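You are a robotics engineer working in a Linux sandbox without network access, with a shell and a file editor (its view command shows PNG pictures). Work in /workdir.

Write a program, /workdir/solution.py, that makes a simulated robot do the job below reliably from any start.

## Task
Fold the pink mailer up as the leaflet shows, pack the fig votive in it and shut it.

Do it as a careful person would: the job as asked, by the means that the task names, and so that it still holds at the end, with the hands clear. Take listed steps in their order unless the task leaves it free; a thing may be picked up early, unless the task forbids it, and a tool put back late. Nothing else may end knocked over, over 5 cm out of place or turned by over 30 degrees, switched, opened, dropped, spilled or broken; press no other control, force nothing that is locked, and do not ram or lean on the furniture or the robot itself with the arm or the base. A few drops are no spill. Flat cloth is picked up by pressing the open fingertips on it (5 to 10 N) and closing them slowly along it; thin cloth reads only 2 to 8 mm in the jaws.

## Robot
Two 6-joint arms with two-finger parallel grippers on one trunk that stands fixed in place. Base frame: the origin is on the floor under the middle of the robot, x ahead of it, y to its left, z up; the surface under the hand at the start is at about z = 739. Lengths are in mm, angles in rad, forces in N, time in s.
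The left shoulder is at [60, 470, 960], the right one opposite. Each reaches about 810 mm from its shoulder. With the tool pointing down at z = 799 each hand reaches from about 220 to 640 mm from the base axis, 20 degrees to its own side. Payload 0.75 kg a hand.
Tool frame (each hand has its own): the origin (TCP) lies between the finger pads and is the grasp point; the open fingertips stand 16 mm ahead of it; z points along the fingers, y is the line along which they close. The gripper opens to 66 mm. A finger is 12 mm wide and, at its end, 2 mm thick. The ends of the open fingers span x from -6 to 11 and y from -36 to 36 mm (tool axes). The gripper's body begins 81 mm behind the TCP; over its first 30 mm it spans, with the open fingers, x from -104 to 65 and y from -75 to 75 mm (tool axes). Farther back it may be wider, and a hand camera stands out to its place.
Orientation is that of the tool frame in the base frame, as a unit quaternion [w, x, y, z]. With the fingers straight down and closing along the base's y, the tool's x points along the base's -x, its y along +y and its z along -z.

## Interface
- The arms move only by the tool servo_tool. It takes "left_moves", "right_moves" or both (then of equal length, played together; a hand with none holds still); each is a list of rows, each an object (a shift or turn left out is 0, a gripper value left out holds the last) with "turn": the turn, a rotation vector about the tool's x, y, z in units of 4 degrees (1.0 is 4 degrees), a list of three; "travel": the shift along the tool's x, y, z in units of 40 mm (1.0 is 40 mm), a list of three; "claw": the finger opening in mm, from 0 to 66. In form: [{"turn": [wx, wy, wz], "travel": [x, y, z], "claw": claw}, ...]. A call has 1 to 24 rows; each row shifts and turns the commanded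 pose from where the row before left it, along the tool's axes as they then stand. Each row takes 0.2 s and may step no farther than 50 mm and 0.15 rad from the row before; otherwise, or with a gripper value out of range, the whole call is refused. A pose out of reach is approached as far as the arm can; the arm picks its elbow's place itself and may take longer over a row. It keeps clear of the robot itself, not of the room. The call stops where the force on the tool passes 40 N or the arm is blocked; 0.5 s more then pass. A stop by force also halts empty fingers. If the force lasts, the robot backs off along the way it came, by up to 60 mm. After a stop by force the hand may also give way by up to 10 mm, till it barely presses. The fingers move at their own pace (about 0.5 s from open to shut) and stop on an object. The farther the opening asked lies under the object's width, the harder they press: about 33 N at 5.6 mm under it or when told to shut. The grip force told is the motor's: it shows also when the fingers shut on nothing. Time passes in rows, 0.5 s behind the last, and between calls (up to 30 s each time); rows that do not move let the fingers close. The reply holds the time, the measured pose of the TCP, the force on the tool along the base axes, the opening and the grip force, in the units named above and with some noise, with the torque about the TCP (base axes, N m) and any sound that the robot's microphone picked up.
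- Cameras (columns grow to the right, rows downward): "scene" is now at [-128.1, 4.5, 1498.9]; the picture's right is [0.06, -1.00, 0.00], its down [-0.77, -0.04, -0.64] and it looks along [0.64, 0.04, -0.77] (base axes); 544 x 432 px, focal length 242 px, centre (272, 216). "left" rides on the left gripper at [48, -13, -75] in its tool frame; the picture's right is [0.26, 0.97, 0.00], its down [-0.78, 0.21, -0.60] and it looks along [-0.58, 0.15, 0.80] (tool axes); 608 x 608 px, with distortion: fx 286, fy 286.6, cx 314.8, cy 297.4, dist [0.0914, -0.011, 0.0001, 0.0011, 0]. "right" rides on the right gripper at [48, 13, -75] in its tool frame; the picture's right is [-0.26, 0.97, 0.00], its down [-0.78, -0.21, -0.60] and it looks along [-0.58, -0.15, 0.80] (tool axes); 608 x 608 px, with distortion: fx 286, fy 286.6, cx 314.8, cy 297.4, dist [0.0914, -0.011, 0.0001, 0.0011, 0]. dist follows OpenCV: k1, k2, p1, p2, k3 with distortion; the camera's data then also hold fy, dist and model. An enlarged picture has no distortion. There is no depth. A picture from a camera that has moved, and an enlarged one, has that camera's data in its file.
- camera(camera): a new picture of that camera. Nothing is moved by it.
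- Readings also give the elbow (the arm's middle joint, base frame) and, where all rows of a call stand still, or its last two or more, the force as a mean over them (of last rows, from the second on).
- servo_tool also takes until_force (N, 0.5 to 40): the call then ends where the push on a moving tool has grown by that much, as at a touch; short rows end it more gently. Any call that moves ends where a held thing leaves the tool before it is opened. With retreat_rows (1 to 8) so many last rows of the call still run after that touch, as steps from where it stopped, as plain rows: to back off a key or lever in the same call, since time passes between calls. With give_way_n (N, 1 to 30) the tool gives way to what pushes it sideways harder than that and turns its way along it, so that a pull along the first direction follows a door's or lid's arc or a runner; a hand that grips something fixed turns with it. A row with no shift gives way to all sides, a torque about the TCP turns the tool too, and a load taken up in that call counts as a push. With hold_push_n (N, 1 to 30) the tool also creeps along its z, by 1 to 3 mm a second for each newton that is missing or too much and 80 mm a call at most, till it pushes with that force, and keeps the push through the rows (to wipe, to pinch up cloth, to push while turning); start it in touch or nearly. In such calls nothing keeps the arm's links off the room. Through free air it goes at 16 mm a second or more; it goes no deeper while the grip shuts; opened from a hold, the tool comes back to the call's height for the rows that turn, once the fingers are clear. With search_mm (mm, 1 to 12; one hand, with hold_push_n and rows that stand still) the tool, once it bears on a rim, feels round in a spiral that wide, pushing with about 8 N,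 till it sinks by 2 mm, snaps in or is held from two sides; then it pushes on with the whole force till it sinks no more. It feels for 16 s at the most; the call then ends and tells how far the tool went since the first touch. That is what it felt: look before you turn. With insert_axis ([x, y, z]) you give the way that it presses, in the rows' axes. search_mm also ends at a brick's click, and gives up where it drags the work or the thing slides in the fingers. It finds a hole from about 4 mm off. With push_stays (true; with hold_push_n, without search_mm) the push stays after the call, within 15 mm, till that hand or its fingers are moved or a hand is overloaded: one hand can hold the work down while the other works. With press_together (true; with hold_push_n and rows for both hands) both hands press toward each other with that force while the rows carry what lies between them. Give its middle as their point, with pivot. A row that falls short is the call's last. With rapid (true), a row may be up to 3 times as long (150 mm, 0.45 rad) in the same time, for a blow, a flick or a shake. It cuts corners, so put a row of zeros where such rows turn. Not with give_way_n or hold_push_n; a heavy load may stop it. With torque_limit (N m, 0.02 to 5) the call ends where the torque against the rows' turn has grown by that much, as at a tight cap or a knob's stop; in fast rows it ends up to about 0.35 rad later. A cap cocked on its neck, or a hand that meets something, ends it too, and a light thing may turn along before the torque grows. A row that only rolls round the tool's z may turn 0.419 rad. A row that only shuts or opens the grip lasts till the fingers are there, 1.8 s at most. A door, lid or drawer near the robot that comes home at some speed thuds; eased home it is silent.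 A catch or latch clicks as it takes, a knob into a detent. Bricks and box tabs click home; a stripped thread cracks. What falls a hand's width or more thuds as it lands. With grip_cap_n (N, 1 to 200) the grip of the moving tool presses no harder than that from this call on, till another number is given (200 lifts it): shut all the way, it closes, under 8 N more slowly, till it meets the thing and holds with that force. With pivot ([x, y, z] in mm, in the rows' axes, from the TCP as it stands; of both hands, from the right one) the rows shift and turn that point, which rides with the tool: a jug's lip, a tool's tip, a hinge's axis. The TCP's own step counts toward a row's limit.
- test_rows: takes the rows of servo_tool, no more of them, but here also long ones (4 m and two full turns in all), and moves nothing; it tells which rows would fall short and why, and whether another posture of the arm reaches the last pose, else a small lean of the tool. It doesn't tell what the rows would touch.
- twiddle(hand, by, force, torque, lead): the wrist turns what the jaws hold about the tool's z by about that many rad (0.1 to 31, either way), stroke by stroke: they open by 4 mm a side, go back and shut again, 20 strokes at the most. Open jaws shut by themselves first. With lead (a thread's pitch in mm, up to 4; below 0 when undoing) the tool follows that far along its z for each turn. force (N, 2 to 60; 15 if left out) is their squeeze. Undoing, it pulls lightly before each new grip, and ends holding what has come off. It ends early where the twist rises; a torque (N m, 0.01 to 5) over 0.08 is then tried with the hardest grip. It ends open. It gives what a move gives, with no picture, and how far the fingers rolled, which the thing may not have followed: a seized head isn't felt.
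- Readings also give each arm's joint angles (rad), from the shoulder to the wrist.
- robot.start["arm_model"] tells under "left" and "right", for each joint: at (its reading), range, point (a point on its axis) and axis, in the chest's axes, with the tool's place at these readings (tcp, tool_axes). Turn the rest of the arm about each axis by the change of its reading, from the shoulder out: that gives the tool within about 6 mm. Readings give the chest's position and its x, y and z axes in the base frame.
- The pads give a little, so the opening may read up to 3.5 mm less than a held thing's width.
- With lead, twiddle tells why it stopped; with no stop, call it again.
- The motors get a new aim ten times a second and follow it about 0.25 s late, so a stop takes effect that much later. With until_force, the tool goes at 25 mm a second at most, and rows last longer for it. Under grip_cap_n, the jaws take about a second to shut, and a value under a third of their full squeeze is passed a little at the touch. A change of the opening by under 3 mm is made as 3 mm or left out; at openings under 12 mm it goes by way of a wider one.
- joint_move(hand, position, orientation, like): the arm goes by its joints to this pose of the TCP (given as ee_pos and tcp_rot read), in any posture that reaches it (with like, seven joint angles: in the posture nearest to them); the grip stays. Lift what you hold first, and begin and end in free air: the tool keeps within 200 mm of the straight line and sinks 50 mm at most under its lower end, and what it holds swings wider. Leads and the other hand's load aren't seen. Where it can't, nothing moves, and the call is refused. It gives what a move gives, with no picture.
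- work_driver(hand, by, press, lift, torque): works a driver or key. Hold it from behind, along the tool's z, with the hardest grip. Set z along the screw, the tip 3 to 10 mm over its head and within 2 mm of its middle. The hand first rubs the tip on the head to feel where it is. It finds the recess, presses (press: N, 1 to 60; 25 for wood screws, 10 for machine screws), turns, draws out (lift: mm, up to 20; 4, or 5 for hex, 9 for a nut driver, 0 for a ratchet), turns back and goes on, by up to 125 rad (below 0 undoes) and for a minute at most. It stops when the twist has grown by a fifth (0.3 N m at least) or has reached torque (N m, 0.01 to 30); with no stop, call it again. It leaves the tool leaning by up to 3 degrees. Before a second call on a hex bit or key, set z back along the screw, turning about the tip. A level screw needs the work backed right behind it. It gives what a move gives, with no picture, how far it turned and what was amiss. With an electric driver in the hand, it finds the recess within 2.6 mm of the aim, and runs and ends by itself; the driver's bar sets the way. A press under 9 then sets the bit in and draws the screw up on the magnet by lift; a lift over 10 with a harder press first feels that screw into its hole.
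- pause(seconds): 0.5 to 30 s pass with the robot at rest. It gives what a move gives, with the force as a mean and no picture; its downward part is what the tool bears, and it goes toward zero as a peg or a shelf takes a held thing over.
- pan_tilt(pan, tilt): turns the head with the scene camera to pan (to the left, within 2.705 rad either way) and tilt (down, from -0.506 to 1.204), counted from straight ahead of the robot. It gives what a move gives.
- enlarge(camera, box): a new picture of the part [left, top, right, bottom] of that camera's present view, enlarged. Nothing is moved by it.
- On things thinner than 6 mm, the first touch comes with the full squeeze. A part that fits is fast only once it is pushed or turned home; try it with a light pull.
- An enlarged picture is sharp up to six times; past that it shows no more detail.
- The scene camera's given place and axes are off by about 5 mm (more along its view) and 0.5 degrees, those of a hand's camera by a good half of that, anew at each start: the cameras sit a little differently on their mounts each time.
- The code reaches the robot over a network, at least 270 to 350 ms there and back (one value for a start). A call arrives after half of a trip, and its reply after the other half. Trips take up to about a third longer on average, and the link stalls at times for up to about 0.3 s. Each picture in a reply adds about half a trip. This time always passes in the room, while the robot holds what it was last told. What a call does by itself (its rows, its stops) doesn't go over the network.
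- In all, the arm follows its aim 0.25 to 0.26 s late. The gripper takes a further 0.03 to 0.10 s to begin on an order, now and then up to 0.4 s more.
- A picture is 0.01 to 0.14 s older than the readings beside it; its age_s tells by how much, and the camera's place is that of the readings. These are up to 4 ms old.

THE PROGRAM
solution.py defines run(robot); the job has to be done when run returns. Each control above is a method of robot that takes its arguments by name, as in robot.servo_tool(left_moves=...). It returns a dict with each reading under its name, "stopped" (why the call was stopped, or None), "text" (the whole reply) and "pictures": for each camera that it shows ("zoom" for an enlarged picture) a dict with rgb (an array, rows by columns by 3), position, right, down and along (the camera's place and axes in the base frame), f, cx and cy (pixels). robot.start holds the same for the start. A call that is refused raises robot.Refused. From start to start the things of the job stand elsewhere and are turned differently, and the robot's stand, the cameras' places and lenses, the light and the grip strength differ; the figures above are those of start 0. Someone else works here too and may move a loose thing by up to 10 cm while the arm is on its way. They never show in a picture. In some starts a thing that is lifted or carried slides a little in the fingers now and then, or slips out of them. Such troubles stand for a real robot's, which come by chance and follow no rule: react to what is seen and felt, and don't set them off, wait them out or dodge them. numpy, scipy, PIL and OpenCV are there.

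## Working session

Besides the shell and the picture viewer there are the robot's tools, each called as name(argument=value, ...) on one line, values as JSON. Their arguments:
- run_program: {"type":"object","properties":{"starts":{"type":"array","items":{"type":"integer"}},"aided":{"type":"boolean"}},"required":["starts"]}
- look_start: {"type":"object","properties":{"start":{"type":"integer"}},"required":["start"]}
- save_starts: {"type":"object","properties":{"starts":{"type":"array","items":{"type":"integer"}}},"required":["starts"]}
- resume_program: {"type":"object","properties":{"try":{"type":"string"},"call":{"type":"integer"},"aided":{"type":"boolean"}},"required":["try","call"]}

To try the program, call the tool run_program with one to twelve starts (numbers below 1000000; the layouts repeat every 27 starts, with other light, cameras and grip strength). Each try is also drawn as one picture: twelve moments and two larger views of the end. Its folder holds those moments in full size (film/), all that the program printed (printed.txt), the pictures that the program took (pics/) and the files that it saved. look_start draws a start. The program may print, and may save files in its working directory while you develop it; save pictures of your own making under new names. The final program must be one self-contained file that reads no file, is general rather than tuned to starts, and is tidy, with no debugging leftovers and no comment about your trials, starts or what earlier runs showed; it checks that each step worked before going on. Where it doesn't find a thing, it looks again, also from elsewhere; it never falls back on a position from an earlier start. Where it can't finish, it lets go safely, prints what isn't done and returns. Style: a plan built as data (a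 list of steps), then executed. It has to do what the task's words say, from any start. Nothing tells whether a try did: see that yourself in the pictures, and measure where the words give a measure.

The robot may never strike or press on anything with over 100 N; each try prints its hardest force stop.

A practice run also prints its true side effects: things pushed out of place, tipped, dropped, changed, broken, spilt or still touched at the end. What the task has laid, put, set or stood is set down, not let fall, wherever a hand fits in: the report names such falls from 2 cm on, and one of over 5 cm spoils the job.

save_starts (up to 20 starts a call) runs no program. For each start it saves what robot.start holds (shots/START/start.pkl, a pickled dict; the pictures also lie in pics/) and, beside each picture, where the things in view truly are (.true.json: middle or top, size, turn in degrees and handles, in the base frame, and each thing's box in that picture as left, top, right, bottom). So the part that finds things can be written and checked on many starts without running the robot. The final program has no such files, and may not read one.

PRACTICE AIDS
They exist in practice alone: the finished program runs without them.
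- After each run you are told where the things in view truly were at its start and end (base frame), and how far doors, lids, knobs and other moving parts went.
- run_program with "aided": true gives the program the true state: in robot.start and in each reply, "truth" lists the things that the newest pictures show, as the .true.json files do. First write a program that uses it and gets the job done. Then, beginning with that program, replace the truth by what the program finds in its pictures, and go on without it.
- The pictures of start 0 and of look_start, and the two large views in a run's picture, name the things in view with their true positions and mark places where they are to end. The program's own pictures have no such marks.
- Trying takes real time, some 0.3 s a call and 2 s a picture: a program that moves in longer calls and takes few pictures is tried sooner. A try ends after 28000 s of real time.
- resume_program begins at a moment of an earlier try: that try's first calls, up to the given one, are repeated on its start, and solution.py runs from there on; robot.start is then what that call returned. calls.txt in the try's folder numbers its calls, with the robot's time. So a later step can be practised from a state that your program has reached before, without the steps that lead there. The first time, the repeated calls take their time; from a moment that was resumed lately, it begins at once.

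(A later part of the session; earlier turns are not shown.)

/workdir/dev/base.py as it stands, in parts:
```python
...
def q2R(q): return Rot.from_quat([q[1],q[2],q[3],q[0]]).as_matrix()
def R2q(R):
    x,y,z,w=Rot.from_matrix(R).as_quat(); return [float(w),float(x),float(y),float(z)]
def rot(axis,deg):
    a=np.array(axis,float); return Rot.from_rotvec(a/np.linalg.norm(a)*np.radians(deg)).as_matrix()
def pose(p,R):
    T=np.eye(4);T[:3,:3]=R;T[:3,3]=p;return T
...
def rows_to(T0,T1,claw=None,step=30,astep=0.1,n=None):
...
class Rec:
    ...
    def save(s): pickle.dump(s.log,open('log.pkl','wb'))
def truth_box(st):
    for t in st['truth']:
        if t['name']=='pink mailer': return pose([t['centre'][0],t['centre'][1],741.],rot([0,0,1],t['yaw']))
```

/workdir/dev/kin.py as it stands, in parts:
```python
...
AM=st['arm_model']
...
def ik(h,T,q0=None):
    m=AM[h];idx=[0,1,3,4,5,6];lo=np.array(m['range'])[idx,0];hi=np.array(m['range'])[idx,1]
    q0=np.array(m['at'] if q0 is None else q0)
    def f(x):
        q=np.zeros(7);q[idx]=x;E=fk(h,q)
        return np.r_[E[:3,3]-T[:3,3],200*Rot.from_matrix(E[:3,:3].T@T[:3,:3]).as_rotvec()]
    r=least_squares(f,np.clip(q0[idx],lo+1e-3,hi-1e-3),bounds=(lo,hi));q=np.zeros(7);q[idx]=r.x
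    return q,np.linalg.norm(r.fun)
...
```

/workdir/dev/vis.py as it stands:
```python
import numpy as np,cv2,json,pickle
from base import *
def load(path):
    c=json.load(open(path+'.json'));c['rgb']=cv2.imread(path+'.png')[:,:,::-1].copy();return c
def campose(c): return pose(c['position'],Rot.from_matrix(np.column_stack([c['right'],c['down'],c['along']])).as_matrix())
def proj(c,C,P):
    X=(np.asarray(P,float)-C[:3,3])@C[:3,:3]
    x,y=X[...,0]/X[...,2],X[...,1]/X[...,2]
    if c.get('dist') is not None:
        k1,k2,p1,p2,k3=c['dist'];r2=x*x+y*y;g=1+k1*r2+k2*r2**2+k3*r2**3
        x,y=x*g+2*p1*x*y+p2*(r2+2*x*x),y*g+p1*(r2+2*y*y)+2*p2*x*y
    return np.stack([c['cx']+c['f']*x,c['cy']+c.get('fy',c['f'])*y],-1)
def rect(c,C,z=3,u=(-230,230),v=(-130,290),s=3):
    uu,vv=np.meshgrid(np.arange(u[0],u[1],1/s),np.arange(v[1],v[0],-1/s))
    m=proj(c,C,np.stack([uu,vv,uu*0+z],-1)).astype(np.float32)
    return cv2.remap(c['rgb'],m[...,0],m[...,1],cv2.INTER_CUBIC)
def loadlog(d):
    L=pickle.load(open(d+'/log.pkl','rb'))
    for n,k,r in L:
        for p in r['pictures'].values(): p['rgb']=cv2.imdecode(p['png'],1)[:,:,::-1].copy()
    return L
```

View /workdir/pics/a.png

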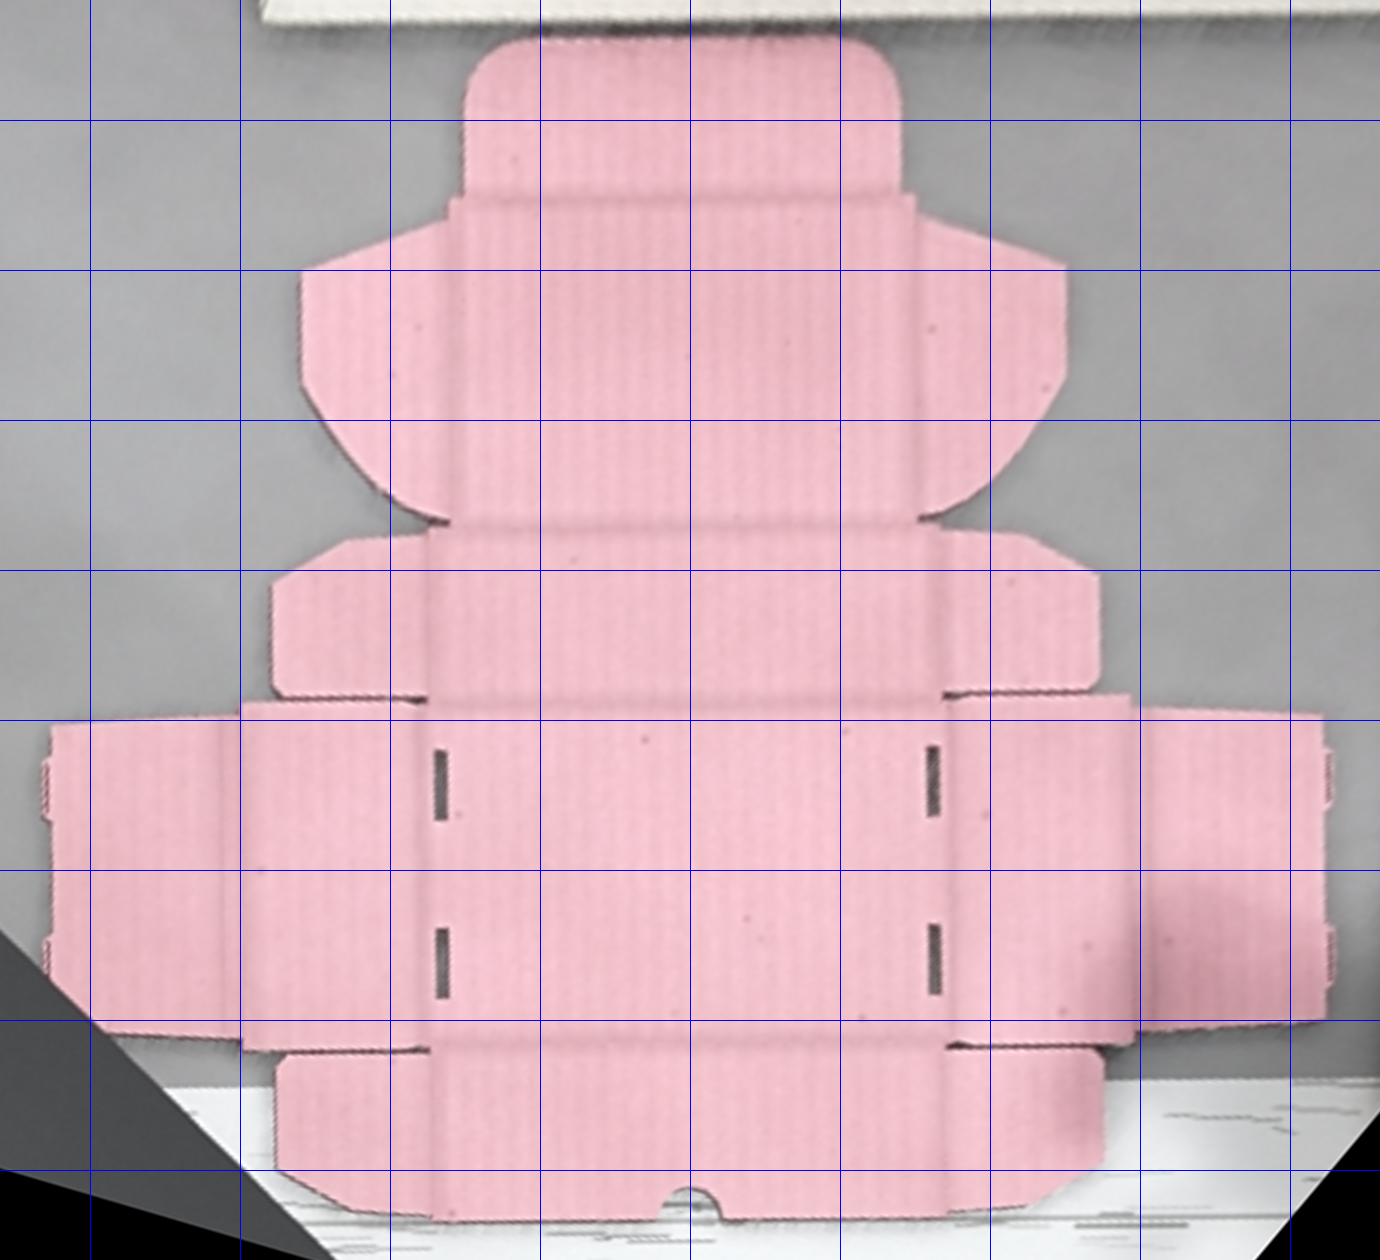

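```bash
cd /workdir/dev; cat >> base.py <<'E'
def tool(az,tilt,roll):
    """Tool orientation: pointing down, leaned by tilt toward azimuth az; roll 0 puts the camera (+x) on the side it points away from."""
    R=np.diag([-1.,1,-1])
    return rot([0,0,1],az)@rot([0,1,0],-tilt)@R@rot([0,0,1],roll)
E
cat > plan2.py <<'E'
from kin import *
B=pose([392,53,741],rot([0,0,1],-45))
def best(h,T):
    sh=np.array([60,470 if h=='left' else -470]);d=T[:2,3]-sh;a=np.arctan2(d[1],d[0])*(-1 if h=='left' else 1)
    out=[]
    for r in [-2,0,2]:
        q,e=ik(h,T,[a,0.4,0,1.3,0,1.0,r]);out.append((round(e,1),q.round(2).tolist()))
    return min(out)
if __name__=='__main__':
  for h,p,az,t,r in [('left',[0,0,150],0,0,0),('left',[0,0,150],0,30,150),('left',[0,0,150],0,30,-150),('left',[0,0,100],0,0,90),('left',[0,0,100],0,0,-90),('left',[0,170,100],30,20,90),
    ('right',[0,0,150],110,45,0),('right',[0,0,150],110,45,160),('right',[0,0,150],110,45,-160),('right',[0,0,0],110,20,90),('right',[0,0,0],110,5,90),('right',[0,-115,0],110,0,90),('right',[210,0,0],110,0,90),('right',[210,0,0],180,30,90)]:
    print(h,p,az,t,r,best(h,B@pose(p,tool(az,t,r))))
E
python3 plan2.py
cat > e2.py <<'E'
def run(robot):
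    r=Rec(robot)
    try: go(r)
    finally: r.save()
def go(r):
    B=truth_box(r.start)
    def see(h,p,az,t,ro,zoom=False):
        T=B@pose(p,tool(az,t,ro))
        try: r.joint_move(hand=h,position=T[:3,3].tolist(),orientation=R2q(T[:3,:3]))
        except r.Refused as e: print(p,e); return
        r.camera(camera=h)
        if zoom: r.enlarge(camera=h,box=[170,0,460,290])
    r.joint_move(hand='right',position=[350,-250,1000],orientation=[0,0,1,0])
    for a in [([0,0,150],0,0,0,1),([0,0,60],0,0,0),([-100,0,60],0,0,0),([-100,0,60],0,0,90),([0,0,100],0,0,90,1),([0,0,100],0,0,-90,1),([0,170,100],30,20,90,1),([0,0,150],0,30,150,1),([0,0,150],0,30,-150,1),([-150,0,60],0,30,90),([-150,0,60],0,30,-90),([0,0,60],0,30,90),([0,0,150],0,0,0)]:
        see('left',*a)
    see('left',[-200,0,250],0,0,0)
    for a in [([0,0,150],110,45,0),([0,0,150],110,45,160,1),([0,0,60],110,45,160,1),([0,0,60],110,20,90),([0,-115,50],110,0,90),([0,-115,50],90,30,90),([0,-115,50],90,30,-90),([150,0,80],110,0,90),([150,0,80],180,30,90),([100,0,80],110,30,160,1)]:
        see('right',*a)
E
cat base.py e2.py > ../solution.py
```

```text
left [0, 0, 150] 0 0 0 (np.float64(0.0), [0.9, 0.7, 0.0, 1.07, -0.0, 1.37, 0.11])
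left [0, 0, 150] 0 30 150 (np.float64(0.0), [0.92, 0.41, 0.0, 1.68, -0.14, 0.54, -2.38])
left [0, 0, 150] 0 30 -150 (np.float64(0.0), [0.92, 0.41, 0.0, 1.68, -0.13, 0.54, 2.85])
left [0, 0, 100] 0 0 90 (np.float64(0.0), [0.9, 0.76, 0.0, 1.14, -0.0, 1.24, -1.46])
left [0, 0, 100] 0 0 -90 (np.float64(0.0), [0.9, 0.76, 0.0, 1.14, 0.0, 1.24, 1.68])
left [0, 170, 100] 30 20 90 (np.float64(0.0), [0.63, 0.59, 0.0, 1.5, -0.18, 0.73, -1.09])
right [0, 0, 150] 110 45 0 (np.float64(0.0), [0.97, 0.59, 0.0, 1.48, 0.39, 0.32, -0.49])
right [0, 0, 150] 110 45 160 (np.float64(0.0), [0.97, 0.59, 0.0, 1.48, 0.39, 0.31, 2.3])
right [0, 0, 150] 110 45 -160 (np.float64(0.0), [0.97, 0.59, 0.0, 1.48, -2.75, -0.31, -0.14])
right [0, 0, 0] 110 20 90 (np.float64(0.0), [0.99, 1.01, 0.0, 1.04, 0.07, 0.74, 1.38])
right [0, 0, 0] 110 5 90 (np.float64(5.3), [1.0, 1.22, 0.0, 0.57, 0.01, 1.24, 1.43])
right [0, -115, 0] 110 0 90 (np.float64(0.0), [1.05, 0.84, 0.0, 1.35, 0.0, 0.95, 1.49])
right [210, 0, 0] 110 0 90 (np.float64(10.0), [0.66, 1.22, 0.0, 0.57, 0.0, 1.32, 1.1])
right [210, 0, 0] 180 30 90 (np.float64(28.5), [0.51, 1.22, 0.0, 0.63, 0.5, 1.36, -0.38])
```

run_program(starts=[0], aided=true)

```text
start 0: the program ran to its end; ended at 73 s after 57 calls; force stops 0; side effects: none; picture: runs/006_start0/film.png
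truly, at the start (base frame, mm): pink mailer middle [392.0, 53.0, 742.0], turned -45.0 degrees; fig votive middle [608.0, -151.0, 768.0], turned 139.0 degrees; pink mailer inside top [395.0, 56.0, 744.0], turned -45.0 degrees; pink mailer left back ear middle [375.0, 191.0, 743.0], turned to -0.0 degrees (shut 90.0, open 0.0); pink mailer left lid wing middle [444.0, 244.0, 743.0], turned to 0.0 degrees (shut 90.0, open 0.0); pink mailer left outer wall middle [309.0, 137.0, 742.0], turned to -0.0 degrees (shut 90.0, open 0.0); pink mailer left wall top middle [286.0, 160.0, 742.0], turned to -0.0 degrees (shut 90.0, open 0.0); pink mailer back wall middle [453.0, 114.0, 743.0], turned to 0.2 degrees (shut 90.0, open 0.0); pink mailer left inner wall middle [263.0, 183.0, 742.0], turned to -0.0 degrees (shut 90.0, open 0.0); grey silicone mat middle [482.0, 125.0, 741.0], turned -135.0 degrees; pink mailer lid middle [513.0, 174.0, 743.0], turned to 0.1 degrees (shut 90.0, open 0.0); pink mailer right front ear middle [410.0, -84.0, 742.0], turned to 0.0 degrees (shut 90.0, open 0.0); pink mailer front wall middle [332.0, -7.0, 742.0], turned to 0.0 degrees (shut 90.0, open 0.0); pink mailer left front ear middle [255.0, 71.0, 742.0], turned to 0.0 degrees (shut 90.0, open 0.0); pink mailer tuck flap middle [570.0, 231.0, 744.0], turned to -0.0 degrees (shut 90.0, open 0.0); pink mailer right outer wall middle [476.0, -30.0, 742.0], turned to -0.0 degrees (shut 90.0, open 0.0)
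truly, at the end (base frame, mm): pink mailer middle [392.0, 53.0, 742.0], turned -45.0 degrees; fig votive middle [608.0, -151.0, 768.0], turned 139.0 degrees; pink mailer inside top [395.0, 56.0, 744.0], turned -45.0 degrees; pink mailer right outer wall middle [476.0, -30.0, 742.0], turned to -0.0 degrees (shut 90.0, open 0.0); pink mailer right wall top middle [499.0, -54.0, 742.0], turned to -0.0 degrees (shut 90.0, open 0.0); pink mailer right inner wall middle [522.0, -76.0, 742.0], turned to -0.0 degrees (shut 90.0, open 0.0); pink mailer right front ear middle [410.0, -84.0, 742.0], turned to 0.0 degrees (shut 90.0, open 0.0); pink mailer right back ear middle [530.0, 35.0, 743.0], turned to -0.0 degrees (shut 90.0, open 0.0); pink mailer front wall middle [332.0, -7.0, 742.0], turned to 0.0 degrees (shut 90.0, open 0.0); pink mailer back wall middle [453.0, 114.0, 743.0], turned to 0.2 degrees (shut 90.0, open 0.0); grey silicone mat middle [482.0, 125.0, 741.0], turned -135.0 degrees; pink mailer right lid wing middle [583.0, 104.0, 743.0], turned to 0.0 degrees (shut 90.0, open 0.0); rose votive middle [538.0, -203.0, 767.0], turned 126.0 degrees; votive board middle [609.0, -145.0, 746.0], turned 131.0 degrees; cedar votive middle [666.0, -88.0, 768.0], turned 119.0 degrees; pink mailer lid middle [513.0, 174.0, 743.0], turned to 0.1 degrees (shut 90.0, open 0.0)
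truly, parts that move: pink mailer left back ear turns from 90 (shut) to 0 (open) degrees: -0 at the start, -0 to -0 on the way, -0 at the end; pink mailer left lid wing turns from 90 (shut) to 0 (open) degrees: 0 at the start, 0 to 0 on the way, 0 at the end; pink mailer left outer wall turns from 90 (shut) to 0 (open) degrees: -0 at the start, -0 to -0 on the way, -0 at the end; pink mailer left wall top turns from 90 (shut) to 0 (open) degrees: -0 at the start, -0 to -0 on the way, -0 at the end; pink mailer back wall turns from 90 (shut) to 0 (open) degrees: 0.2 at the start, 0.2 to 0.2 on the way, 0.2 at the end; pink mailer left inner wall turns from 90 (shut) to 0 (open) degrees: -0 at the start, -0 to -0 on the way, -0 at the end; pink mailer lid turns from 90 (shut) to 0 (open) degrees: 0.1 at the start, 0.1 to 0.1 on the way, 0.1 at the end; pink mailer right front ear turns from 90 (shut) to 0 (open) degrees: 0 at the start, 0 to 0 on the way, 0 at the end
[150, 0, 80] it found no way there; nothing moved
```

```bash
cd /workdir/dev; cat > fit0.py <<'E'
from vis import *
from scipy.optimize import least_squares
from scipy.ndimage import map_coordinates,gaussian_filter
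HALF=[(10,-115),(85,-115),(85,-114),(112,-112.5),(137,-98),(137,-63),(133.5,-59.5),None,(137,-58),(148,-58),(148,-54),(212,-51),(212,-40),None,(212,-18),(212,18),None,(212,40),(212,51),(148,54),(148,58),(137,58),None,(133.5,59.5),(137,63),(137,98),(112,112.5),(95,113.5),None,(90,119),(103,128),(127,163),(127,201),(77.5,218),(77.5,225),(73,225),(73,258),(70,268),(62,276),(52,278),(0,278)]
SLOT=[(79.8,18),(79.8,41.5),(84.2,41.5),(84.2,18),(79.8,18)]
def segs():
    S=[]
    for L in [HALF,SLOT,[(u,-v) for u,v in SLOT[::-1]]]:
        for a,b in zip(L,L[1:]):
            if a and b: S.append((a,b));S.append(((-b[0],b[1]),(-a[0],a[1])))
    return np.array(S,float)
def samples(S,step=4):
    P=[];N=[];I=[]
    for i,(a,b) in enumerate(S):
        l=np.linalg.norm(b-a)
        if l<7: continue
        d=(b-a)/l
        for t in np.linspace(2.5,l-2.5,max(2,int(l/step))):
            P.append(np.r_[a+d*t,0]);N.append([d[1],-d[0],0]);I.append(i)
    return np.array(P),np.array(N),np.array(I)
def pinkness(rgb):
    f=rgb.astype(np.float32);return (f[...,0]-f[...,1])
def measure(c,C,P,N,w):
    f=c['rgb'].astype(np.float32);pk=c.setdefault('pk',gaussian_filter(np.log((f[...,0]+8)/(f[...,1]+8)),0.6));lum=c.setdefault('lum',f.mean(2))
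    p=proj(c,C,P);t=proj(c,C,P+np.cross([0,0,1],N)*0.5)-p;n=np.stack([t[:,1],-t[:,0]],1);n/=np.linalg.norm(n,axis=1,keepdims=True)
    n*=np.sign(((proj(c,C,P+N*.5)-p)*n).sum(1))[:,None]
    s=np.arange(-w-3,w+3.01,0.5);q=p[:,None]+s[None,:,None]*n[:,None]
    H,W=lum.shape;ok=(q[...,0].min(1)>1)&(q[...,0].max(1)<W-2)&(q[...,1].min(1)>1)&(q[...,1].max(1)<H-2)&(((P-C[:3,3])@C[:3,2])>20)
    a=map_coordinates(pk,[q[...,1]-.5,q[...,0]-.5],order=1);l=map_coordinates(lum,[q[...,1]-.5,q[...,0]-.5],order=1)
    g=a[:,:-4]-a[:,4:];sg=s[2:-2];g=g[:,4:-4];sg=sg[4:-4]
    k=g.argmax(1);i=np.arange(len(k));ok&=(k>0)&(k<g.shape[1]-1);k=np.clip(k,1,g.shape[1]-2)
    g0,g1,g2=g[i,k-1],g[i,k],g[i,k+1];off=sg[k]+0.25*(g0-g2)/np.minimum(g0-2*g1+g2,-1e-6)
    ok&=(g1>0.06)&(l[i,k+12]>0.35*l[i,k])&(l[i,k]>50)&(a[i,k]>0.12)
    return p+n*off[:,None],n,ok
def step(C,x): return C@pose(x[:3],Rot.from_rotvec(x[3:]/200).as_matrix())
def fit(c,C,P,N,ws=(25,15,8,4,3,3)):
    for w in ws:
        w=w*c['f']/286
        m,n,ok=measure(c,C,P,N,w)
        f=lambda x:((proj(c,step(C,x),P[ok])-m[ok])*n[ok]).sum(1)
        r=least_squares(f,np.zeros(6),loss='soft_l1' if w>6 else 'cauchy',f_scale=max(.5,w/8));C=step(C,r.x)
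    return C,ok,r.fun
if __name__=='__main__':
    import sys
    L=loadlog(sys.argv[1]);B=truth_box(L[0][2]);P,N,I=samples(segs());P[:,2]=2.3+P[:,1]*0.0065
    last={};out=[]
    for n,k,r in L:
        last.update(r)
        if n=='camera':
            h=k['camera'];c=r['pictures'][h];C0=np.linalg.inv(B)@campose(c);C,ok,res=fit(c,C0,P,N)
            T=np.linalg.inv(B)@pose(last[h+'_ee_pos'],q2R(last[h+'_tcp_rot']));T1=C@np.linalg.inv(C0)@T
            print(h,T[:3,3].round(),'n',ok.sum(),'rms %.2f'%np.median(abs(res)),'dTCP',(T1[:3,3]-T[:3,3]).round(1),'dR box',np.degrees(Rot.from_matrix(T1[:3,:3]@T[:3,:3].T).as_rotvec()).round(1),'tool',np.degrees(Rot.from_matrix(T[:3,:3].T@T1[:3,:3]).as_rotvec()).round(1),np.round(last[h+'_joint angles'],1)[[0,1,3,4,5,6]])
            out.append((c,C,h));D=C@np.linalg.inv(C0)
        if n=='enlarge':
            c=r['pictures']['zoom'];out.append((c,D@np.linalg.inv(B)@campose(c),'zoom'))
    pickle.dump(out,open('views.pkl','wb'))
E
python3 fit0.py ../runs/006_start0
```

```text
left [ -5.   2. 144.] n 125 rms 0.53 dTCP [-5.3  2.5  1.1] dR box [ 0.1  2.6 -2.4] tool [-0.2  2.6  2.4] [0.9 0.7 1.1 0.  1.4 0.1]
left [-2.  2. 58.] n 87 rms 0.32 dTCP [-3.   2.2  1.1] dR box [ 0.3  2.5 -2.4] tool [-0.3  2.5  2.4] [0.9 0.8 1.2 0.  1.2 0.1]
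left [-107.    2.   42.] n 171 rms 0.50 dTCP [-5.5  2.8  2.2] dR box [ 0.2  2.4 -2.4] tool [-0.3  2.4  2.4] [0.9 0.6 1.7 0.  0.9 0.1]
left [-108.    2.   42.] n 91 rms 0.34 dTCP [-7.3  6.8  3.8] dR box [ 1.1  2.7 -2.6] tool [2.7 1.2 2.6] [ 0.9  0.6  1.7 -0.   0.9 -1.4]
left [-4. -1. 94.] n 68 rms 0.27 dTCP [-9.6  8.2  2.2] dR box [ 0.2  2.2 -2.2] tool [2.2 0.2 2.3] [ 0.9  0.8  1.2 -0.   1.2 -1.5]
left [-3. -0. 93.] n 124 rms 0.54 dTCP [-0.9  4.5  3.7] dR box [-0.6  2.4 -2.4] tool [-2.4  0.6  2.4] [0.9 0.8 1.1 0.  1.2 1.7]
left [ -6. 167.  75.] n 158 rms 0.57 dTCP [-10.3   2.2  -1.1] dR box [ 0.5  2.4 -1.9] tool [1.8 1.  2.4] [ 0.6  0.6  1.5 -0.2  0.7 -1.1]
left [ -3.   3. 126.] n 132 rms 0.45 dTCP [-5.8 12.5 -3.4] dR box [ 1.   2.3 -1.8] tool [ 1.2 -1.9  2. ] [ 0.9  0.4  1.7 -0.1  0.5 -2.4]
left [ -4.   2. 128.] n 204 rms 0.50 dTCP [-2.   9.7 -1.5] dR box [ 1.4  2.4 -1.9] tool [-0.9 -2.2  2.4] [ 0.9  0.4  1.7 -0.1  0.5  2.9]
left [-154.    3.   47.] n 123 rms 0.52 dTCP [ 0.2 15.3 -0.9] dR box [ 2.8  0.4 -1.2] tool [0.4 1.9 2.4] [ 1.   0.3  2.3 -1.5  0.1  0.1]
left [-156.    1.   47.] n 134 rms 0.50 dTCP [ 4.4 -2.8  4.2] dR box [-1.2  0.5 -3.6] tool [-0.5  2.8  2.6] [ 1.   0.3  2.4  1.6 -0.1  0.1]
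left [-5. -1. 55.] n 91 rms 0.29 dTCP [-2.2  9.6 -5.6] dR box [ 0.9  2.5 -2.1] tool [ 2.5 -0.2  2.3] [ 0.9  0.6  1.8 -0.2  0.3 -1.2]
left [ -3.  -1. 142.] n 124 rms 0.36 dTCP [-5.3  2.6  1.1] dR box [ 0.1  2.4 -2.5] tool [-0.1  2.4  2.5] [0.9 0.7 1.1 0.  1.4 0.1]
left [-199.    1.  239.] n 255 rms 0.64 dTCP [-3.4  4.5  0.2] dR box [-0.   2.4 -2.6] tool [-0.1  2.4  2.6] [ 1.  -0.   1.9  0.   1.3  0.2]
right [  2.  -5. 140.] n 178 rms 0.42 dTCP [12.4  5.6  0. ] dR box [-1.8  2.5 -1.7] tool [-1.   0.9  3.2] [ 1.   0.6  1.5  0.4  0.3 -0.5]
right [  1.  -4. 141.] n 242 rms 0.47 dTCP [ 5.   0.8 -0.1] dR box [-1.2  2.9 -1.5] tool [1.2 0.3 3.2] [1.  0.6 1.5 0.4 0.3 2.3]
right [-0. -0. 58.] n 69 rms 0.31 dTCP [5.8 0.3 1.4] dR box [ 0.1  3.1 -1.7] tool [0.4 1.4 3.3] [1.  0.8 1.5 1.  0.2 1.7]
right [ 2. -5. 51.] n 84 rms 0.42 dTCP [ 6.8 -3.5 -0.5] dR box [-1.9  3.4 -1.5] tool [0.6 3.2 2.7] [1.  0.9 1.1 0.1 0.8 1.4]
right [   2. -121.   25.] n 85 rms 0.24 dTCP [ 3.9 -5.5  0.1] dR box [-1.8  2.8 -1.9] tool [0.7 3.3 1.7] [1.1 0.8 1.3 0.  1.  1.5]
right [   4. -121.   28.] n 70 rms 0.24 dTCP [ 9.9 -3.5 -2.8] dR box [-1.3  1.8 -2.9] tool [1.3 0.2 3.4] [ 1.1  0.6  1.8 -0.6  0.3  2.4]
right [   3. -122.   29.] n 142 rms 0.39 dTCP [10.7  3.2  3.7] dR box [-1.7  0.7 -3.9] tool [-1.7  1.2  3.8] [ 1.1  0.6  1.8 -0.6  0.3 -0.7]
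right [149.  -5.  71.] n 78 rms 0.28 dTCP [ 2.3 -5.5 -0.5] dR box [-2.2  3.2  0.1] tool [ 1.   3.8 -0.2] [0.8 1.2 0.3 0.  1.6 1.2]
right [102.  -8.  49.] n 78 rms 0.33 dTCP [ 1.5  0.5 -0.1] dR box [-2.2  2.9 -1.9] tool [ 2.5 -0.2  3.3] [0.8 0.8 1.3 0.3 0.6 2.2]
```

```bash
cd /workdir/dev; cat > ov.py <<'E'
from fit0 import *
V=pickle.load(open('views.pkl','rb'))
P,N,I=samples(segs());P[:,2]=2.3+P[:,1]*0.0065
S=segs();res=[[] for _ in S]
for c,C,h in V:
    if h=='zoom': C,ok,_=fit(c,C,P,N,(4,3,3))
    m,n,ok=measure(c,C,P,N,4*c['f']/286)
    p=proj(c,C,P);sc=((proj(c,C,P+N)-p)*n).sum(1);d=((m-p)*n).sum(1)/sc
    view=C[:3,3]-P;facing=(view*N).sum(1)/view[:,2]
    for i in np.where(ok&(sc>1.2))[0]: res[I[i]].append((d[i],facing[i]))
for i in range(0,len(S),2):
    a=np.array(res[i]+res[i+1])
    if len(a)>5:
        f=a[:,1]>0.25;b=a[:,1]<-0.1
        print(S[i].tolist(),len(a),'away %.2f'%(np.median(a[b,0]) if b.any() else np.nan),'facing %.2f (%.2f)'%((np.median(a[f,0]),np.median(a[f,1])) if f.any() else (np.nan,np.nan)))
Z=[v for v in V if v[2]=='zoom']
cv2.imwrite('../pics/a.png',np.vstack([np.hstack([Z[i][0]['rgb'] for i in (1,2,3)]),np.hstack([Z[i][0]['rgb'] for i in (4,7,8)])])[:,:,::-1])
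E
python3 ov.py 2>&1 | grep -v Warn
```

```text
[[10.0, -115.0], [85.0, -115.0]] 230 away 0.01 facing 0.01 (0.56)
[[85.0, -114.0], [112.0, -112.5]] 45 away -0.50 facing -1.28 (0.48)
[[112.0, -112.5], [137.0, -98.0]] 48 away -0.47 facing nan (nan)
[[137.0, -98.0], [137.0, -63.0]] 67 away 0.53 facing 0.02 (0.58)
[[137.0, -58.0], [148.0, -58.0]] 22 away 0.26 facing 0.24 (0.68)
[[148.0, -54.0], [212.0, -51.0]] 182 away 0.06 facing 0.04 (0.63)
[[212.0, -51.0], [212.0, -40.0]] 14 away -0.25 facing nan (nan)
[[212.0, -18.0], [212.0, 18.0]] 34 away -0.37 facing nan (nan)
[[212.0, 40.0], [212.0, 51.0]] 6 away -1.10 facing nan (nan)
[[212.0, 51.0], [148.0, 54.0]] 135 away 0.21 facing nan (nan)
[[148.0, 58.0], [137.0, 58.0]] 27 away 0.50 facing nan (nan)
[[137.0, 63.0], [137.0, 98.0]] 88 away 0.09 facing 0.18 (0.43)
[[137.0, 98.0], [112.0, 112.5]] 38 away -0.21 facing nan (nan)
[[112.0, 112.5], [95.0, 113.5]] 33 away -0.15 facing -0.22 (0.56)
[[90.0, 119.0], [103.0, 128.0]] 35 away -0.08 facing -0.78 (0.38)
[[103.0, 128.0], [127.0, 163.0]] 73 away 0.06 facing 0.62 (0.39)
[[127.0, 163.0], [127.0, 201.0]] 33 away 0.00 facing nan (nan)
[[127.0, 201.0], [77.5, 218.0]] 52 away 0.08 facing nan (nan)
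[[73.0, 225.0], [73.0, 258.0]] 22 away -0.04 facing nan (nan)
[[52.0, 278.0], [0.0, 278.0]] 22 away -0.03 facing nan (nan)
[[79.8, 18.0], [79.8, 41.5]] 61 away 0.31 facing 0.11 (0.71)
[[84.2, 41.5], [84.2, 18.0]] 77 away 0.11 facing 1.49 (0.42)
[[84.2, -18.0], [84.2, -41.5]] 58 away 0.02 facing 1.15 (0.42)
[[79.8, -41.5], [79.8, -18.0]] 47 away 0.18 facing -0.38 (0.71)
```

View /workdir/pics/a.png

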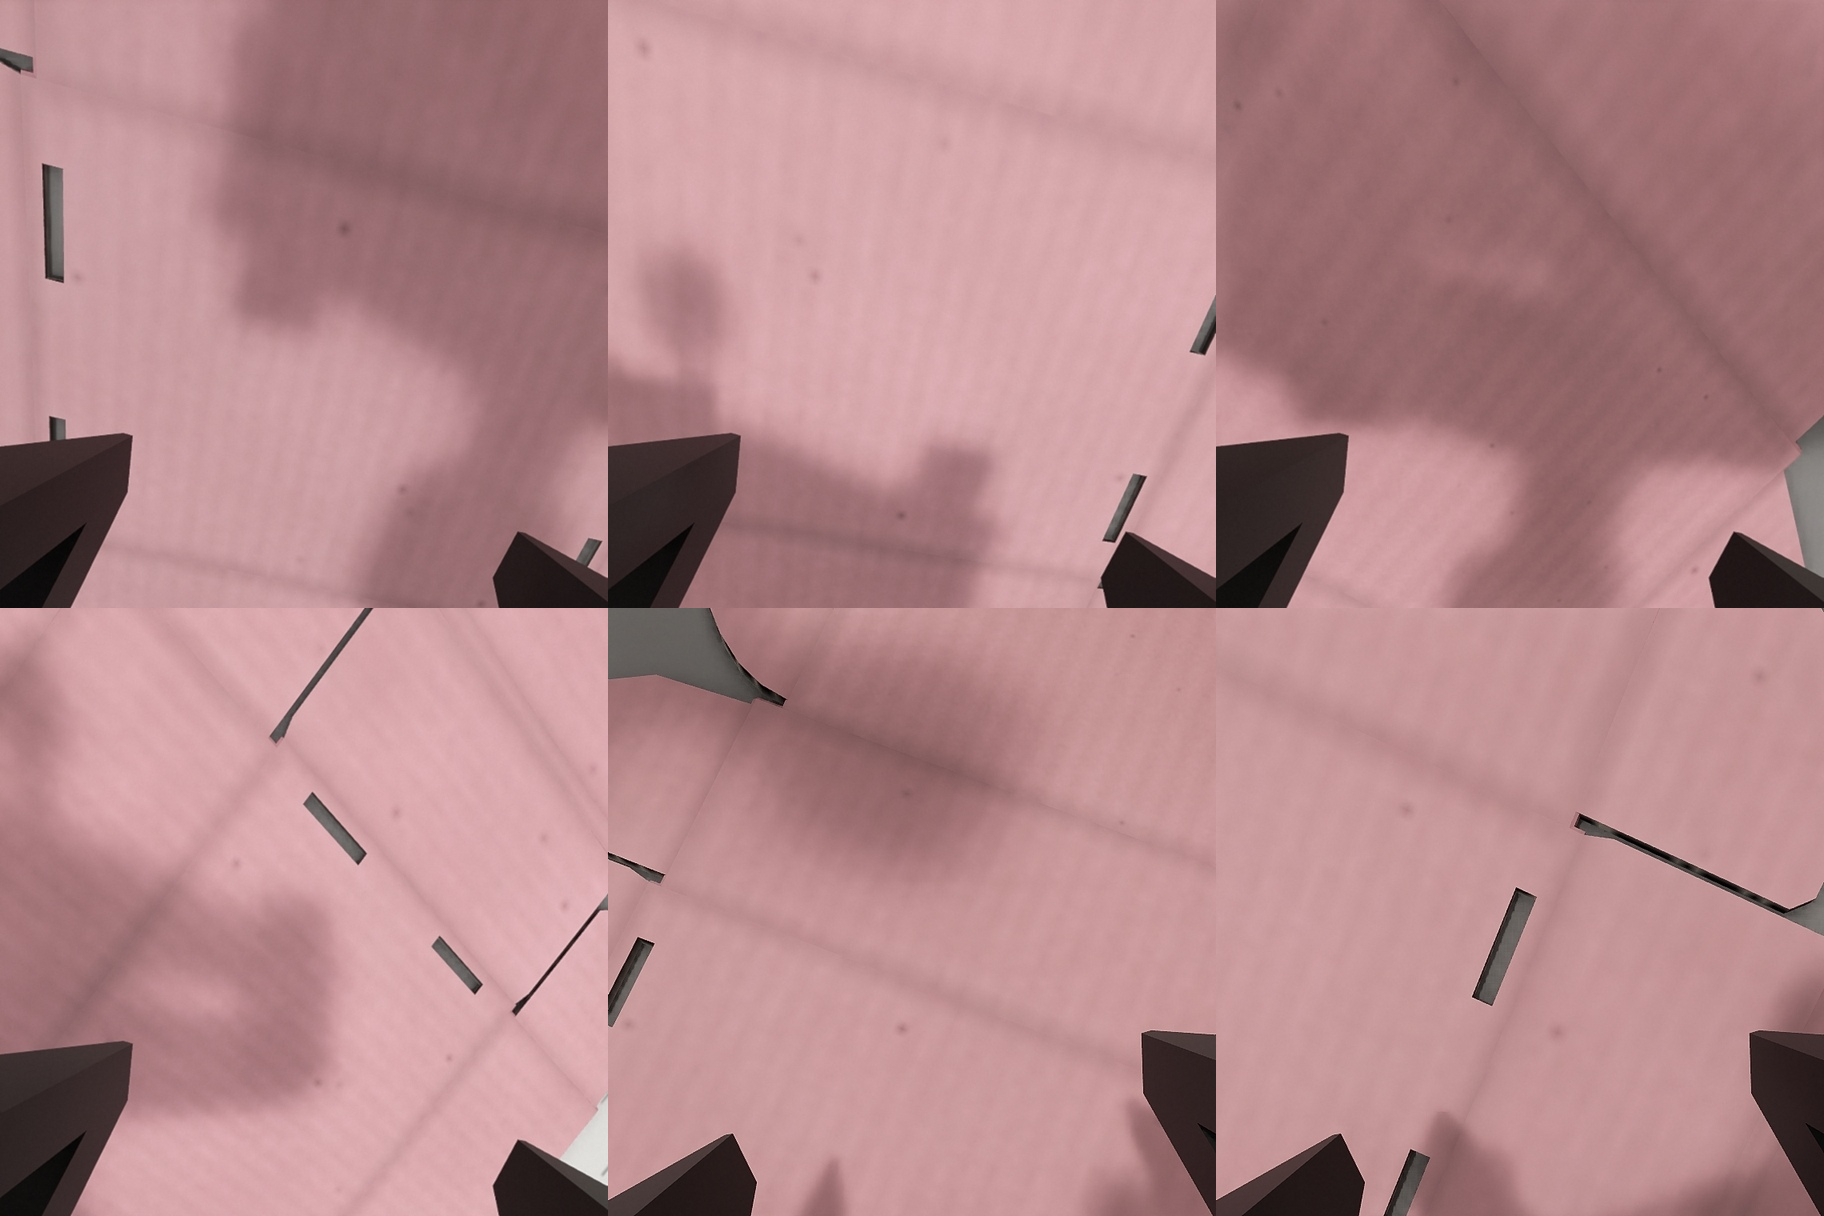

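```bash
cd /workdir/dev; cat > cal0.py <<'E'
from fit0 import *
from kin import fk,AM
import sys
L=loadlog(sys.argv[1]);B=truth_box(L[0][2]);P,N,I=samples(segs());P[:,2]=2.3+P[:,1]*0.0065
last={};V={'left':[],'right':[]}
for n,k,r in L:
    prev=dict(last);last.update(r)
    if n=='joint_move': qprev=prev
    if n=='camera':
        h=k['camera'];c=r['pictures'][h];C0=np.linalg.inv(B)@campose(c);C,ok,res=fit(c,C0,P,N)
        m,nn,ok=measure(c,C,P,N,3);q=np.array(last[h+'_joint angles'])
        T=pose(last[h+'_ee_pos'],q2R(last[h+'_tcp_rot']))
        V[h].append(dict(c=c,C=C,P=P[ok],m=m[ok],n=nn[ok],q=q,T=T,C0=campose(c),dq=q-qprev[h+'_joint angles']))
def axes(h,q):
    m=AM[h];T=np.eye(4);A=[]
    for i in [0,1,3,4,5,6]:
        a=np.array(m['axis'][i]);a/=np.linalg.norm(a);p=np.array(m['point'][i])
        A.append((T[:3,:3]@a,(T@np.r_[p,1])[:3]+[0,0,960]))
        R=Rot.from_rotvec(a*(q[i]-m['at'][i])).as_matrix();T=T@pose(p-R@p,R)
    return A
def grav(A,T):
    ms=[(0.8,(A[1][1]+A[2][1])/2,1),(0.8,(A[2][1]+A[3][1])/2,2),(0.4,(A[3][1]+A[4][1])/2,3),(0.12,(A[4][1]+A[5][1])/2,4),(0.6,(T@[-20,0,-100,1])[:3],5)]
    return np.array([sum(np.cross((c-p)/1000,[0,0,-9.81*m])@a for m,c,k in ms if k>=j) for j,(a,p) in enumerate(A)])
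for h in V:
    for v in V[h]: v['A']=axes(h,v['q']);v['g']=grav(v['A'],v['T'])
    print(h,'mount',(np.linalg.inv(V[h][0]['T'])@V[h][0]['C0'])[:3].round(3).tolist())
    for mode in ['off','off+grav','off+grav+sign','off+grav+base','off+grav+dir']:
        def D(x,v):
            d=x[:6].copy()
            if 'grav' in mode: d+=x[12:18]*v['g']
            if 'sign' in mode: d+=x[18:24]*np.tanh(v['g']/0.05)
            if 'dir' in mode: d+=x[18:24]*np.tanh(v['dq'][[0,1,3,4,5,6]]/0.02)
            T=np.eye(4)
            if 'base' in mode: T=pose(x[18:21]*5,Rot.from_rotvec(np.radians(x[21:24])).as_matrix())
            for (a,p),e in zip(v['A'],np.radians(d)):
                R=Rot.from_rotvec(a*e).as_matrix();T=T@pose(p-R@p,R)
            return T
        def cam(x,v): return np.linalg.inv(B)@step(D(x,v)@v['C0'],x[6:12])
        def f(x):
            return np.concatenate([((proj(v['c'],cam(x,v),v['P'])-v['m'])*v['n']).sum(1) for v in V[h]]+[x[:6]/5,x[6:12]/3,x[12:]/2])
        r=least_squares(f,np.zeros(24),loss='soft_l1');x=r.x
        e=np.array([((cam(x,v)@[0,0,100,1])-(v['C']@[0,0,100,1]))[:3] for v in V[h]])
        print(mode,'cost %.0f'%r.cost,x.round(2).reshape(4,6).tolist(),'rms',np.sqrt((e**2).mean(0)).round(2),'max',abs(e).max(0).round(1))
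E
python3 cal0.py ../runs/006_start0
```

```text
left mount [[0.254, -0.774, -0.58, 47.161], [0.967, 0.205, 0.15, -12.197], [0.003, -0.599, 0.801, -74.181]]
off cost 2015 [[-0.66, 0.31, -0.33, 0.12, 2.15, -17.44], [-15.66, 1.9, -1.2, 0.21, 30.15, -39.94], [0.0, 0.0, 0.0, 0.0, 0.0, 0.0], [0.0, 0.0, 0.0, 0.0, 0.0, 0.0]] rms [2.09 1.55 1.31] max [5.6 3.4 2.6]
off+grav cost 1656 [[-0.68, 1.85, -1.3, 0.09, 2.44, -20.44], [-18.34, 3.9, -4.4, -0.61, 36.14, -48.26], [0.0, -0.1, 0.13, 1.8, -2.3, -2.97], [0.0, 0.0, 0.0, 0.0, 0.0, 0.0]] rms [1.71 1.62 1.26] max [4.7 3.9 2.3]
off+grav+sign cost 1539 [[-0.7, 1.75, -1.26, 0.15, 2.45, -21.24], [-19.17, 4.39, -4.9, -0.59, 37.69, -50.4], [0.0, -0.1, 0.15, 11.8, -2.78, -3.77], [0.0, 0.27, -0.2, -1.0, 0.09, 0.48]] rms [1.72 1.55 1.25] max [4.8 3.6 2.5]
off+grav+base cost 860 [[-1.04, 1.45, -0.54, 0.04, 2.34, -3.51], [-4.47, 0.47, -3.67, -0.03, 2.44, -3.4], [-0.0, -0.04, 0.07, 1.0, -0.74, 0.57], [0.63, -0.84, 0.89, -0.49, -0.36, -1.18]] rms [1.74 0.77 1.11] max [5.2 1.6 2.1]
off+grav+dir cost 1320 [[-0.67, 1.68, -1.1, 0.08, 2.37, -20.81], [-18.84, 4.06, -3.77, -0.27, 36.89, -49.13], [0.0, -0.09, 0.09, 2.51, -1.72, -6.22], [-0.14, 0.03, -0.02, -0.12, -0.03, 0.06]] rms [1.86 1.29 1.24] max [5.6 3.3 2.4]
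right mount [[-0.255, -0.775, -0.578, 48.821], [0.967, -0.204, -0.154, 12.449], [0.001, -0.598, 0.801, -74.201]]
off cost 581 [[-1.25, 0.14, -0.55, 3.46, 1.39, -1.44], [-3.5, 0.75, 0.84, 0.84, -1.73, 0.95], [0.0, 0.0, 0.0, 0.0, 0.0, 0.0], [0.0, 0.0, 0.0, 0.0, 0.0, 0.0]] rms [1.11 1.39 1.45] max [2.  2.2 3.4]
off+grav cost 528 [[-1.29, -0.54, -0.2, 3.58, 1.22, -1.63], [-3.51, 0.7, 1.57, 1.02, -1.9, 1.1], [0.0, 0.06, -0.05, -0.97, 0.56, -2.28], [0.0, 0.0, 0.0, 0.0, 0.0, 0.0]] rms [0.86 1.43 1.2 ] max [1.5 2.3 2.9]
off+grav+sign cost 521 [[-1.29, -0.6, -0.19, 3.56, 1.18, -1.14], [-3.81, 0.6, 1.97, 1.12, -0.86, -0.35], [0.0, 0.06, -0.02, 2.98, 0.45, -0.14], [-0.0, -0.09, -0.03, -0.41, 0.05, -0.19]] rms [0.77 1.47 1.16] max [1.3 2.3 2.8]
off+grav+base cost 398 [[-0.53, -0.6, 0.17, 3.16, 1.22, -4.05], [-1.68, -0.41, 1.65, 0.62, -6.72, 8.17], [-0.0, 0.04, -0.11, 0.09, 0.53, -2.22], [-0.49, 0.78, 0.73, 0.18, 0.64, -0.79]] rms [0.93 1.25 1.06] max [1.4 1.9 2.5]
off+grav+dir cost 465 [[-1.27, -0.59, -0.24, 3.54, 1.36, -2.12], [-3.01, 0.24, 1.43, 0.63, -2.95, 2.6], [-0.0, 0.07, -0.04, -1.01, -0.15, -1.32], [0.01, -0.05, -0.07, -0.08, -0.12, -0.09]] rms [1.17 1.5  1.14] max [2.1 2.6 3.1]
```

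```bash
cd /workdir/dev; cat > arm.py <<'E'
class Kin:
    """Forward and inverse kinematics of one arm, from the robot's own arm model."""
    J=[0,1,3,4,5,6]
    def __init__(s,start,h):
        m=start['arm_model'][h]
        C=pose(start['chest position'],Rot.from_matrix(np.array(start['chest axes']).T).as_matrix())
        s.at=np.array(m['at'])[s.J];s.range=np.array(m['range'])[s.J]
        a=np.array(m['axis'])[s.J]@C[:3,:3].T;s.a=a/np.linalg.norm(a,axis=1,keepdims=True)
        s.p=np.array(m['point'])[s.J]@C[:3,:3].T+C[:3,3]
        s.E=C@pose(m['tcp'],Rot.from_matrix(np.array(m['tool_axes']).T).as_matrix())
    def chain(s,q):
        Rs=Rot.from_rotvec(s.a*(q-s.at)[:,None]).as_matrix();R=np.eye(3);t=np.zeros(3);A=[];P=[]
        for Ri,a,p in zip(Rs,s.a,s.p):
            A.append(R@a);P.append(R@p+t);t=t+R@(p-Ri@p);R=R@Ri
        return pose(t,R)@s.E,np.array(A),np.array(P)
    def fk(s,q): return s.chain(q)[0]
    def ik(s,T,q,it=30):
        q=np.array(q,float)
        for i in range(it):
            E,A,P=s.chain(q)
            e=np.r_[T[:3,3]-E[:3,3],200*Rot.from_matrix(T[:3,:3]@E[:3,:3].T).as_rotvec()]
            if np.linalg.norm(e)<0.02: break
            J=np.hstack([np.cross(A,E[:3,3]-P),200*A]).T
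            d=np.linalg.solve(J.T@J+25*np.eye(6),J.T@e);d*=min(1,0.4/abs(d).max())
            q=np.clip(q+d,s.range[:,0],s.range[:,1])
        return q,np.linalg.norm(e)
E
cat > e3.py <<'E'
def run(robot):
    r=Rec(robot)
    try: go(r)
    finally: r.save()
def go(r):
    B=truth_box(r.start);rng=np.random.default_rng(0)
    K={h:Kin(r.start,h) for h in ['left','right']}
    cmd={h:r.T(h) for h in K}
    goal={'left':B@pose([-120,40,120],tool(0,10,90)),'right':B@pose([120,-100,120],tool(100,15,90))}
    def to(G,**k):
        n=max(len(rows_to(cmd[h],G[h])) for h in G)
        rows={h:rows_to(cmd[h],G[h],n=max(n,k.pop('n',1) if 0 else n)) for h in G}
        for i in range(0,n,24): r.servo_tool(**{h+'_moves':rows[h][i:i+24] for h in G})
        cmd.update(G);r.log[-1][2]['cmd']=dict(cmd)
    to(goal)
    q0={h:K[h].ik(cmd[h],np.array(r.last[h+'_joint angles'])[Kin.J])[0] for h in K}
    for t in [0.5,1,3,8]: r.pause(seconds=t);r.log[-1][2]['cmd']=dict(cmd)
    d=np.zeros(6)
    for i in range(60):
        sc=[0.004,0.01,0.03,0.06][rng.integers(4)]
        d=np.clip(d+rng.normal(size=6)*sc*np.array([1,1,1,2,2,2]),-np.array([1,1,1,3,3,3])*0.08,np.array([1,1,1,3,3,3])*0.08)
        to({h:K[h].fk(q0[h]+d) for h in K})
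        if i%10==9:
            for t in [0.5,3]: r.pause(seconds=t);r.log[-1][2]['cmd']=dict(cmd)
E
cat base.py arm.py e3.py > ../solution.py
```

```text
(no output)
```

run_program(starts=[0])

```text
start 0: the program crashed; ended at 0 s after 0 calls; force stops 0; side effects: none; picture: runs/007_start0/film.png
truly, at the start (base frame, mm): pink mailer middle [392.0, 53.0, 742.0], turned -45.0 degrees; fig votive middle [608.0, -151.0, 768.0], turned 139.0 degrees; pink mailer inside top [395.0, 56.0, 744.0], turned -45.0 degrees; pink mailer left back ear middle [375.0, 191.0, 743.0], turned to -0.0 degrees (shut 90.0, open 0.0); pink mailer left lid wing middle [444.0, 244.0, 743.0], turned to 0.0 degrees (shut 90.0, open 0.0); pink mailer left outer wall middle [309.0, 137.0, 742.0], turned to -0.0 degrees (shut 90.0, open 0.0); pink mailer left wall top middle [286.0, 160.0, 742.0], turned to -0.0 degrees (shut 90.0, open 0.0); pink mailer back wall middle [453.0, 114.0, 743.0], turned to 0.2 degrees (shut 90.0, open 0.0); pink mailer left inner wall middle [263.0, 183.0, 742.0], turned to -0.0 degrees (shut 90.0, open 0.0); grey silicone mat middle [482.0, 125.0, 741.0], turned -135.0 degrees; pink mailer lid middle [513.0, 174.0, 743.0], turned to 0.1 degrees (shut 90.0, open 0.0); pink mailer right front ear middle [410.0, -84.0, 742.0], turned to 0.0 degrees (shut 90.0, open 0.0); pink mailer front wall middle [332.0, -7.0, 742.0], turned to 0.0 degrees (shut 90.0, open 0.0); pink mailer left front ear middle [255.0, 71.0, 742.0], turned to 0.0 degrees (shut 90.0, open 0.0); pink mailer tuck flap middle [570.0, 231.0, 744.0], turned to -0.0 degrees (shut 90.0, open 0.0); pink mailer right outer wall middle [476.0, -30.0, 742.0], turned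 to -0.0 degrees (shut 90.0, open 0.0)
truly, at the end (base frame, mm): pink mailer middle [392.0, 53.0, 742.0], turned -45.0 degrees; fig votive middle [608.0, -151.0, 768.0], turned 139.0 degrees; pink mailer inside top [395.0, 56.0, 744.0], turned -45.0 degrees; pink mailer left back ear middle [375.0, 191.0, 743.0], turned to -0.0 degrees (shut 90.0, open 0.0); pink mailer left lid wing middle [444.0, 244.0, 743.0], turned to 0.0 degrees (shut 90.0, open 0.0); pink mailer left outer wall middle [309.0, 137.0, 742.0], turned to -0.0 degrees (shut 90.0, open 0.0); pink mailer left wall top middle [286.0, 160.0, 742.0], turned to -0.0 degrees (shut 90.0, open 0.0); pink mailer back wall middle [453.0, 114.0, 743.0], turned to 0.2 degrees (shut 90.0, open 0.0); pink mailer left inner wall middle [263.0, 183.0, 742.0], turned to -0.0 degrees (shut 90.0, open 0.0); grey silicone mat middle [482.0, 125.0, 741.0], turned -135.0 degrees; pink mailer lid middle [513.0, 174.0, 743.0], turned to 0.1 degrees (shut 90.0, open 0.0); pink mailer right front ear middle [410.0, -84.0, 742.0], turned to 0.0 degrees (shut 90.0, open 0.0); pink mailer front wall middle [332.0, -7.0, 742.0], turned to 0.0 degrees (shut 90.0, open 0.0); pink mailer left front ear middle [255.0, 71.0, 742.0], turned to 0.0 degrees (shut 90.0, open 0.0); pink mailer tuck flap middle [570.0, 231.0, 744.0], turned to -0.0 degrees (shut 90.0, open 0.0); pink mailer right outer wall middle [476.0, -30.0, 742.0], turned to -0.0 degrees (shut 90.0, open 0.0)
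truly, parts that move: pink mailer left back ear turns from 90 (shut) to 0 (open) degrees: -0 at the start, -0 to -0 on the way, -0 at the end; pink mailer left lid wing turns from 90 (shut) to 0 (open) degrees: 0 at the start, 0 to 0 on the way, 0 at the end; pink mailer left outer wall turns from 90 (shut) to 0 (open) degrees: -0 at the start, -0 to -0 on the way, -0 at the end; pink mailer left wall top turns from 90 (shut) to 0 (open) degrees: -0 at the start, -0 to -0 on the way, -0 at the end; pink mailer back wall turns from 90 (shut) to 0 (open) degrees: 0.2 at the start, 0.2 to 0.2 on the way, 0.2 at the end; pink mailer left inner wall turns from 90 (shut) to 0 (open) degrees: -0 at the start, -0 to -0 on the way, -0 at the end; pink mailer lid turns from 90 (shut) to 0 (open) degrees: 0.1 at the start, 0.1 to 0.1 on the way, 0.1 at the end; pink mailer right front ear turns from 90 (shut) to 0 (open) degrees: 0 at the start, 0 to 0 on the way, 0 at the end
Traceback (most recent call last):
  File "solution.py", line 72, in run
    try: go(r)
         ~~^^^
  File "solution.py", line 75, in go
    B=truth_box(r.start);rng=np.random.default_rng(0)
  File "solution.py", line 38, in truth_box
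    for t in st['truth']:
             ~~^^^^^^^^^
KeyError: 'truth'
```

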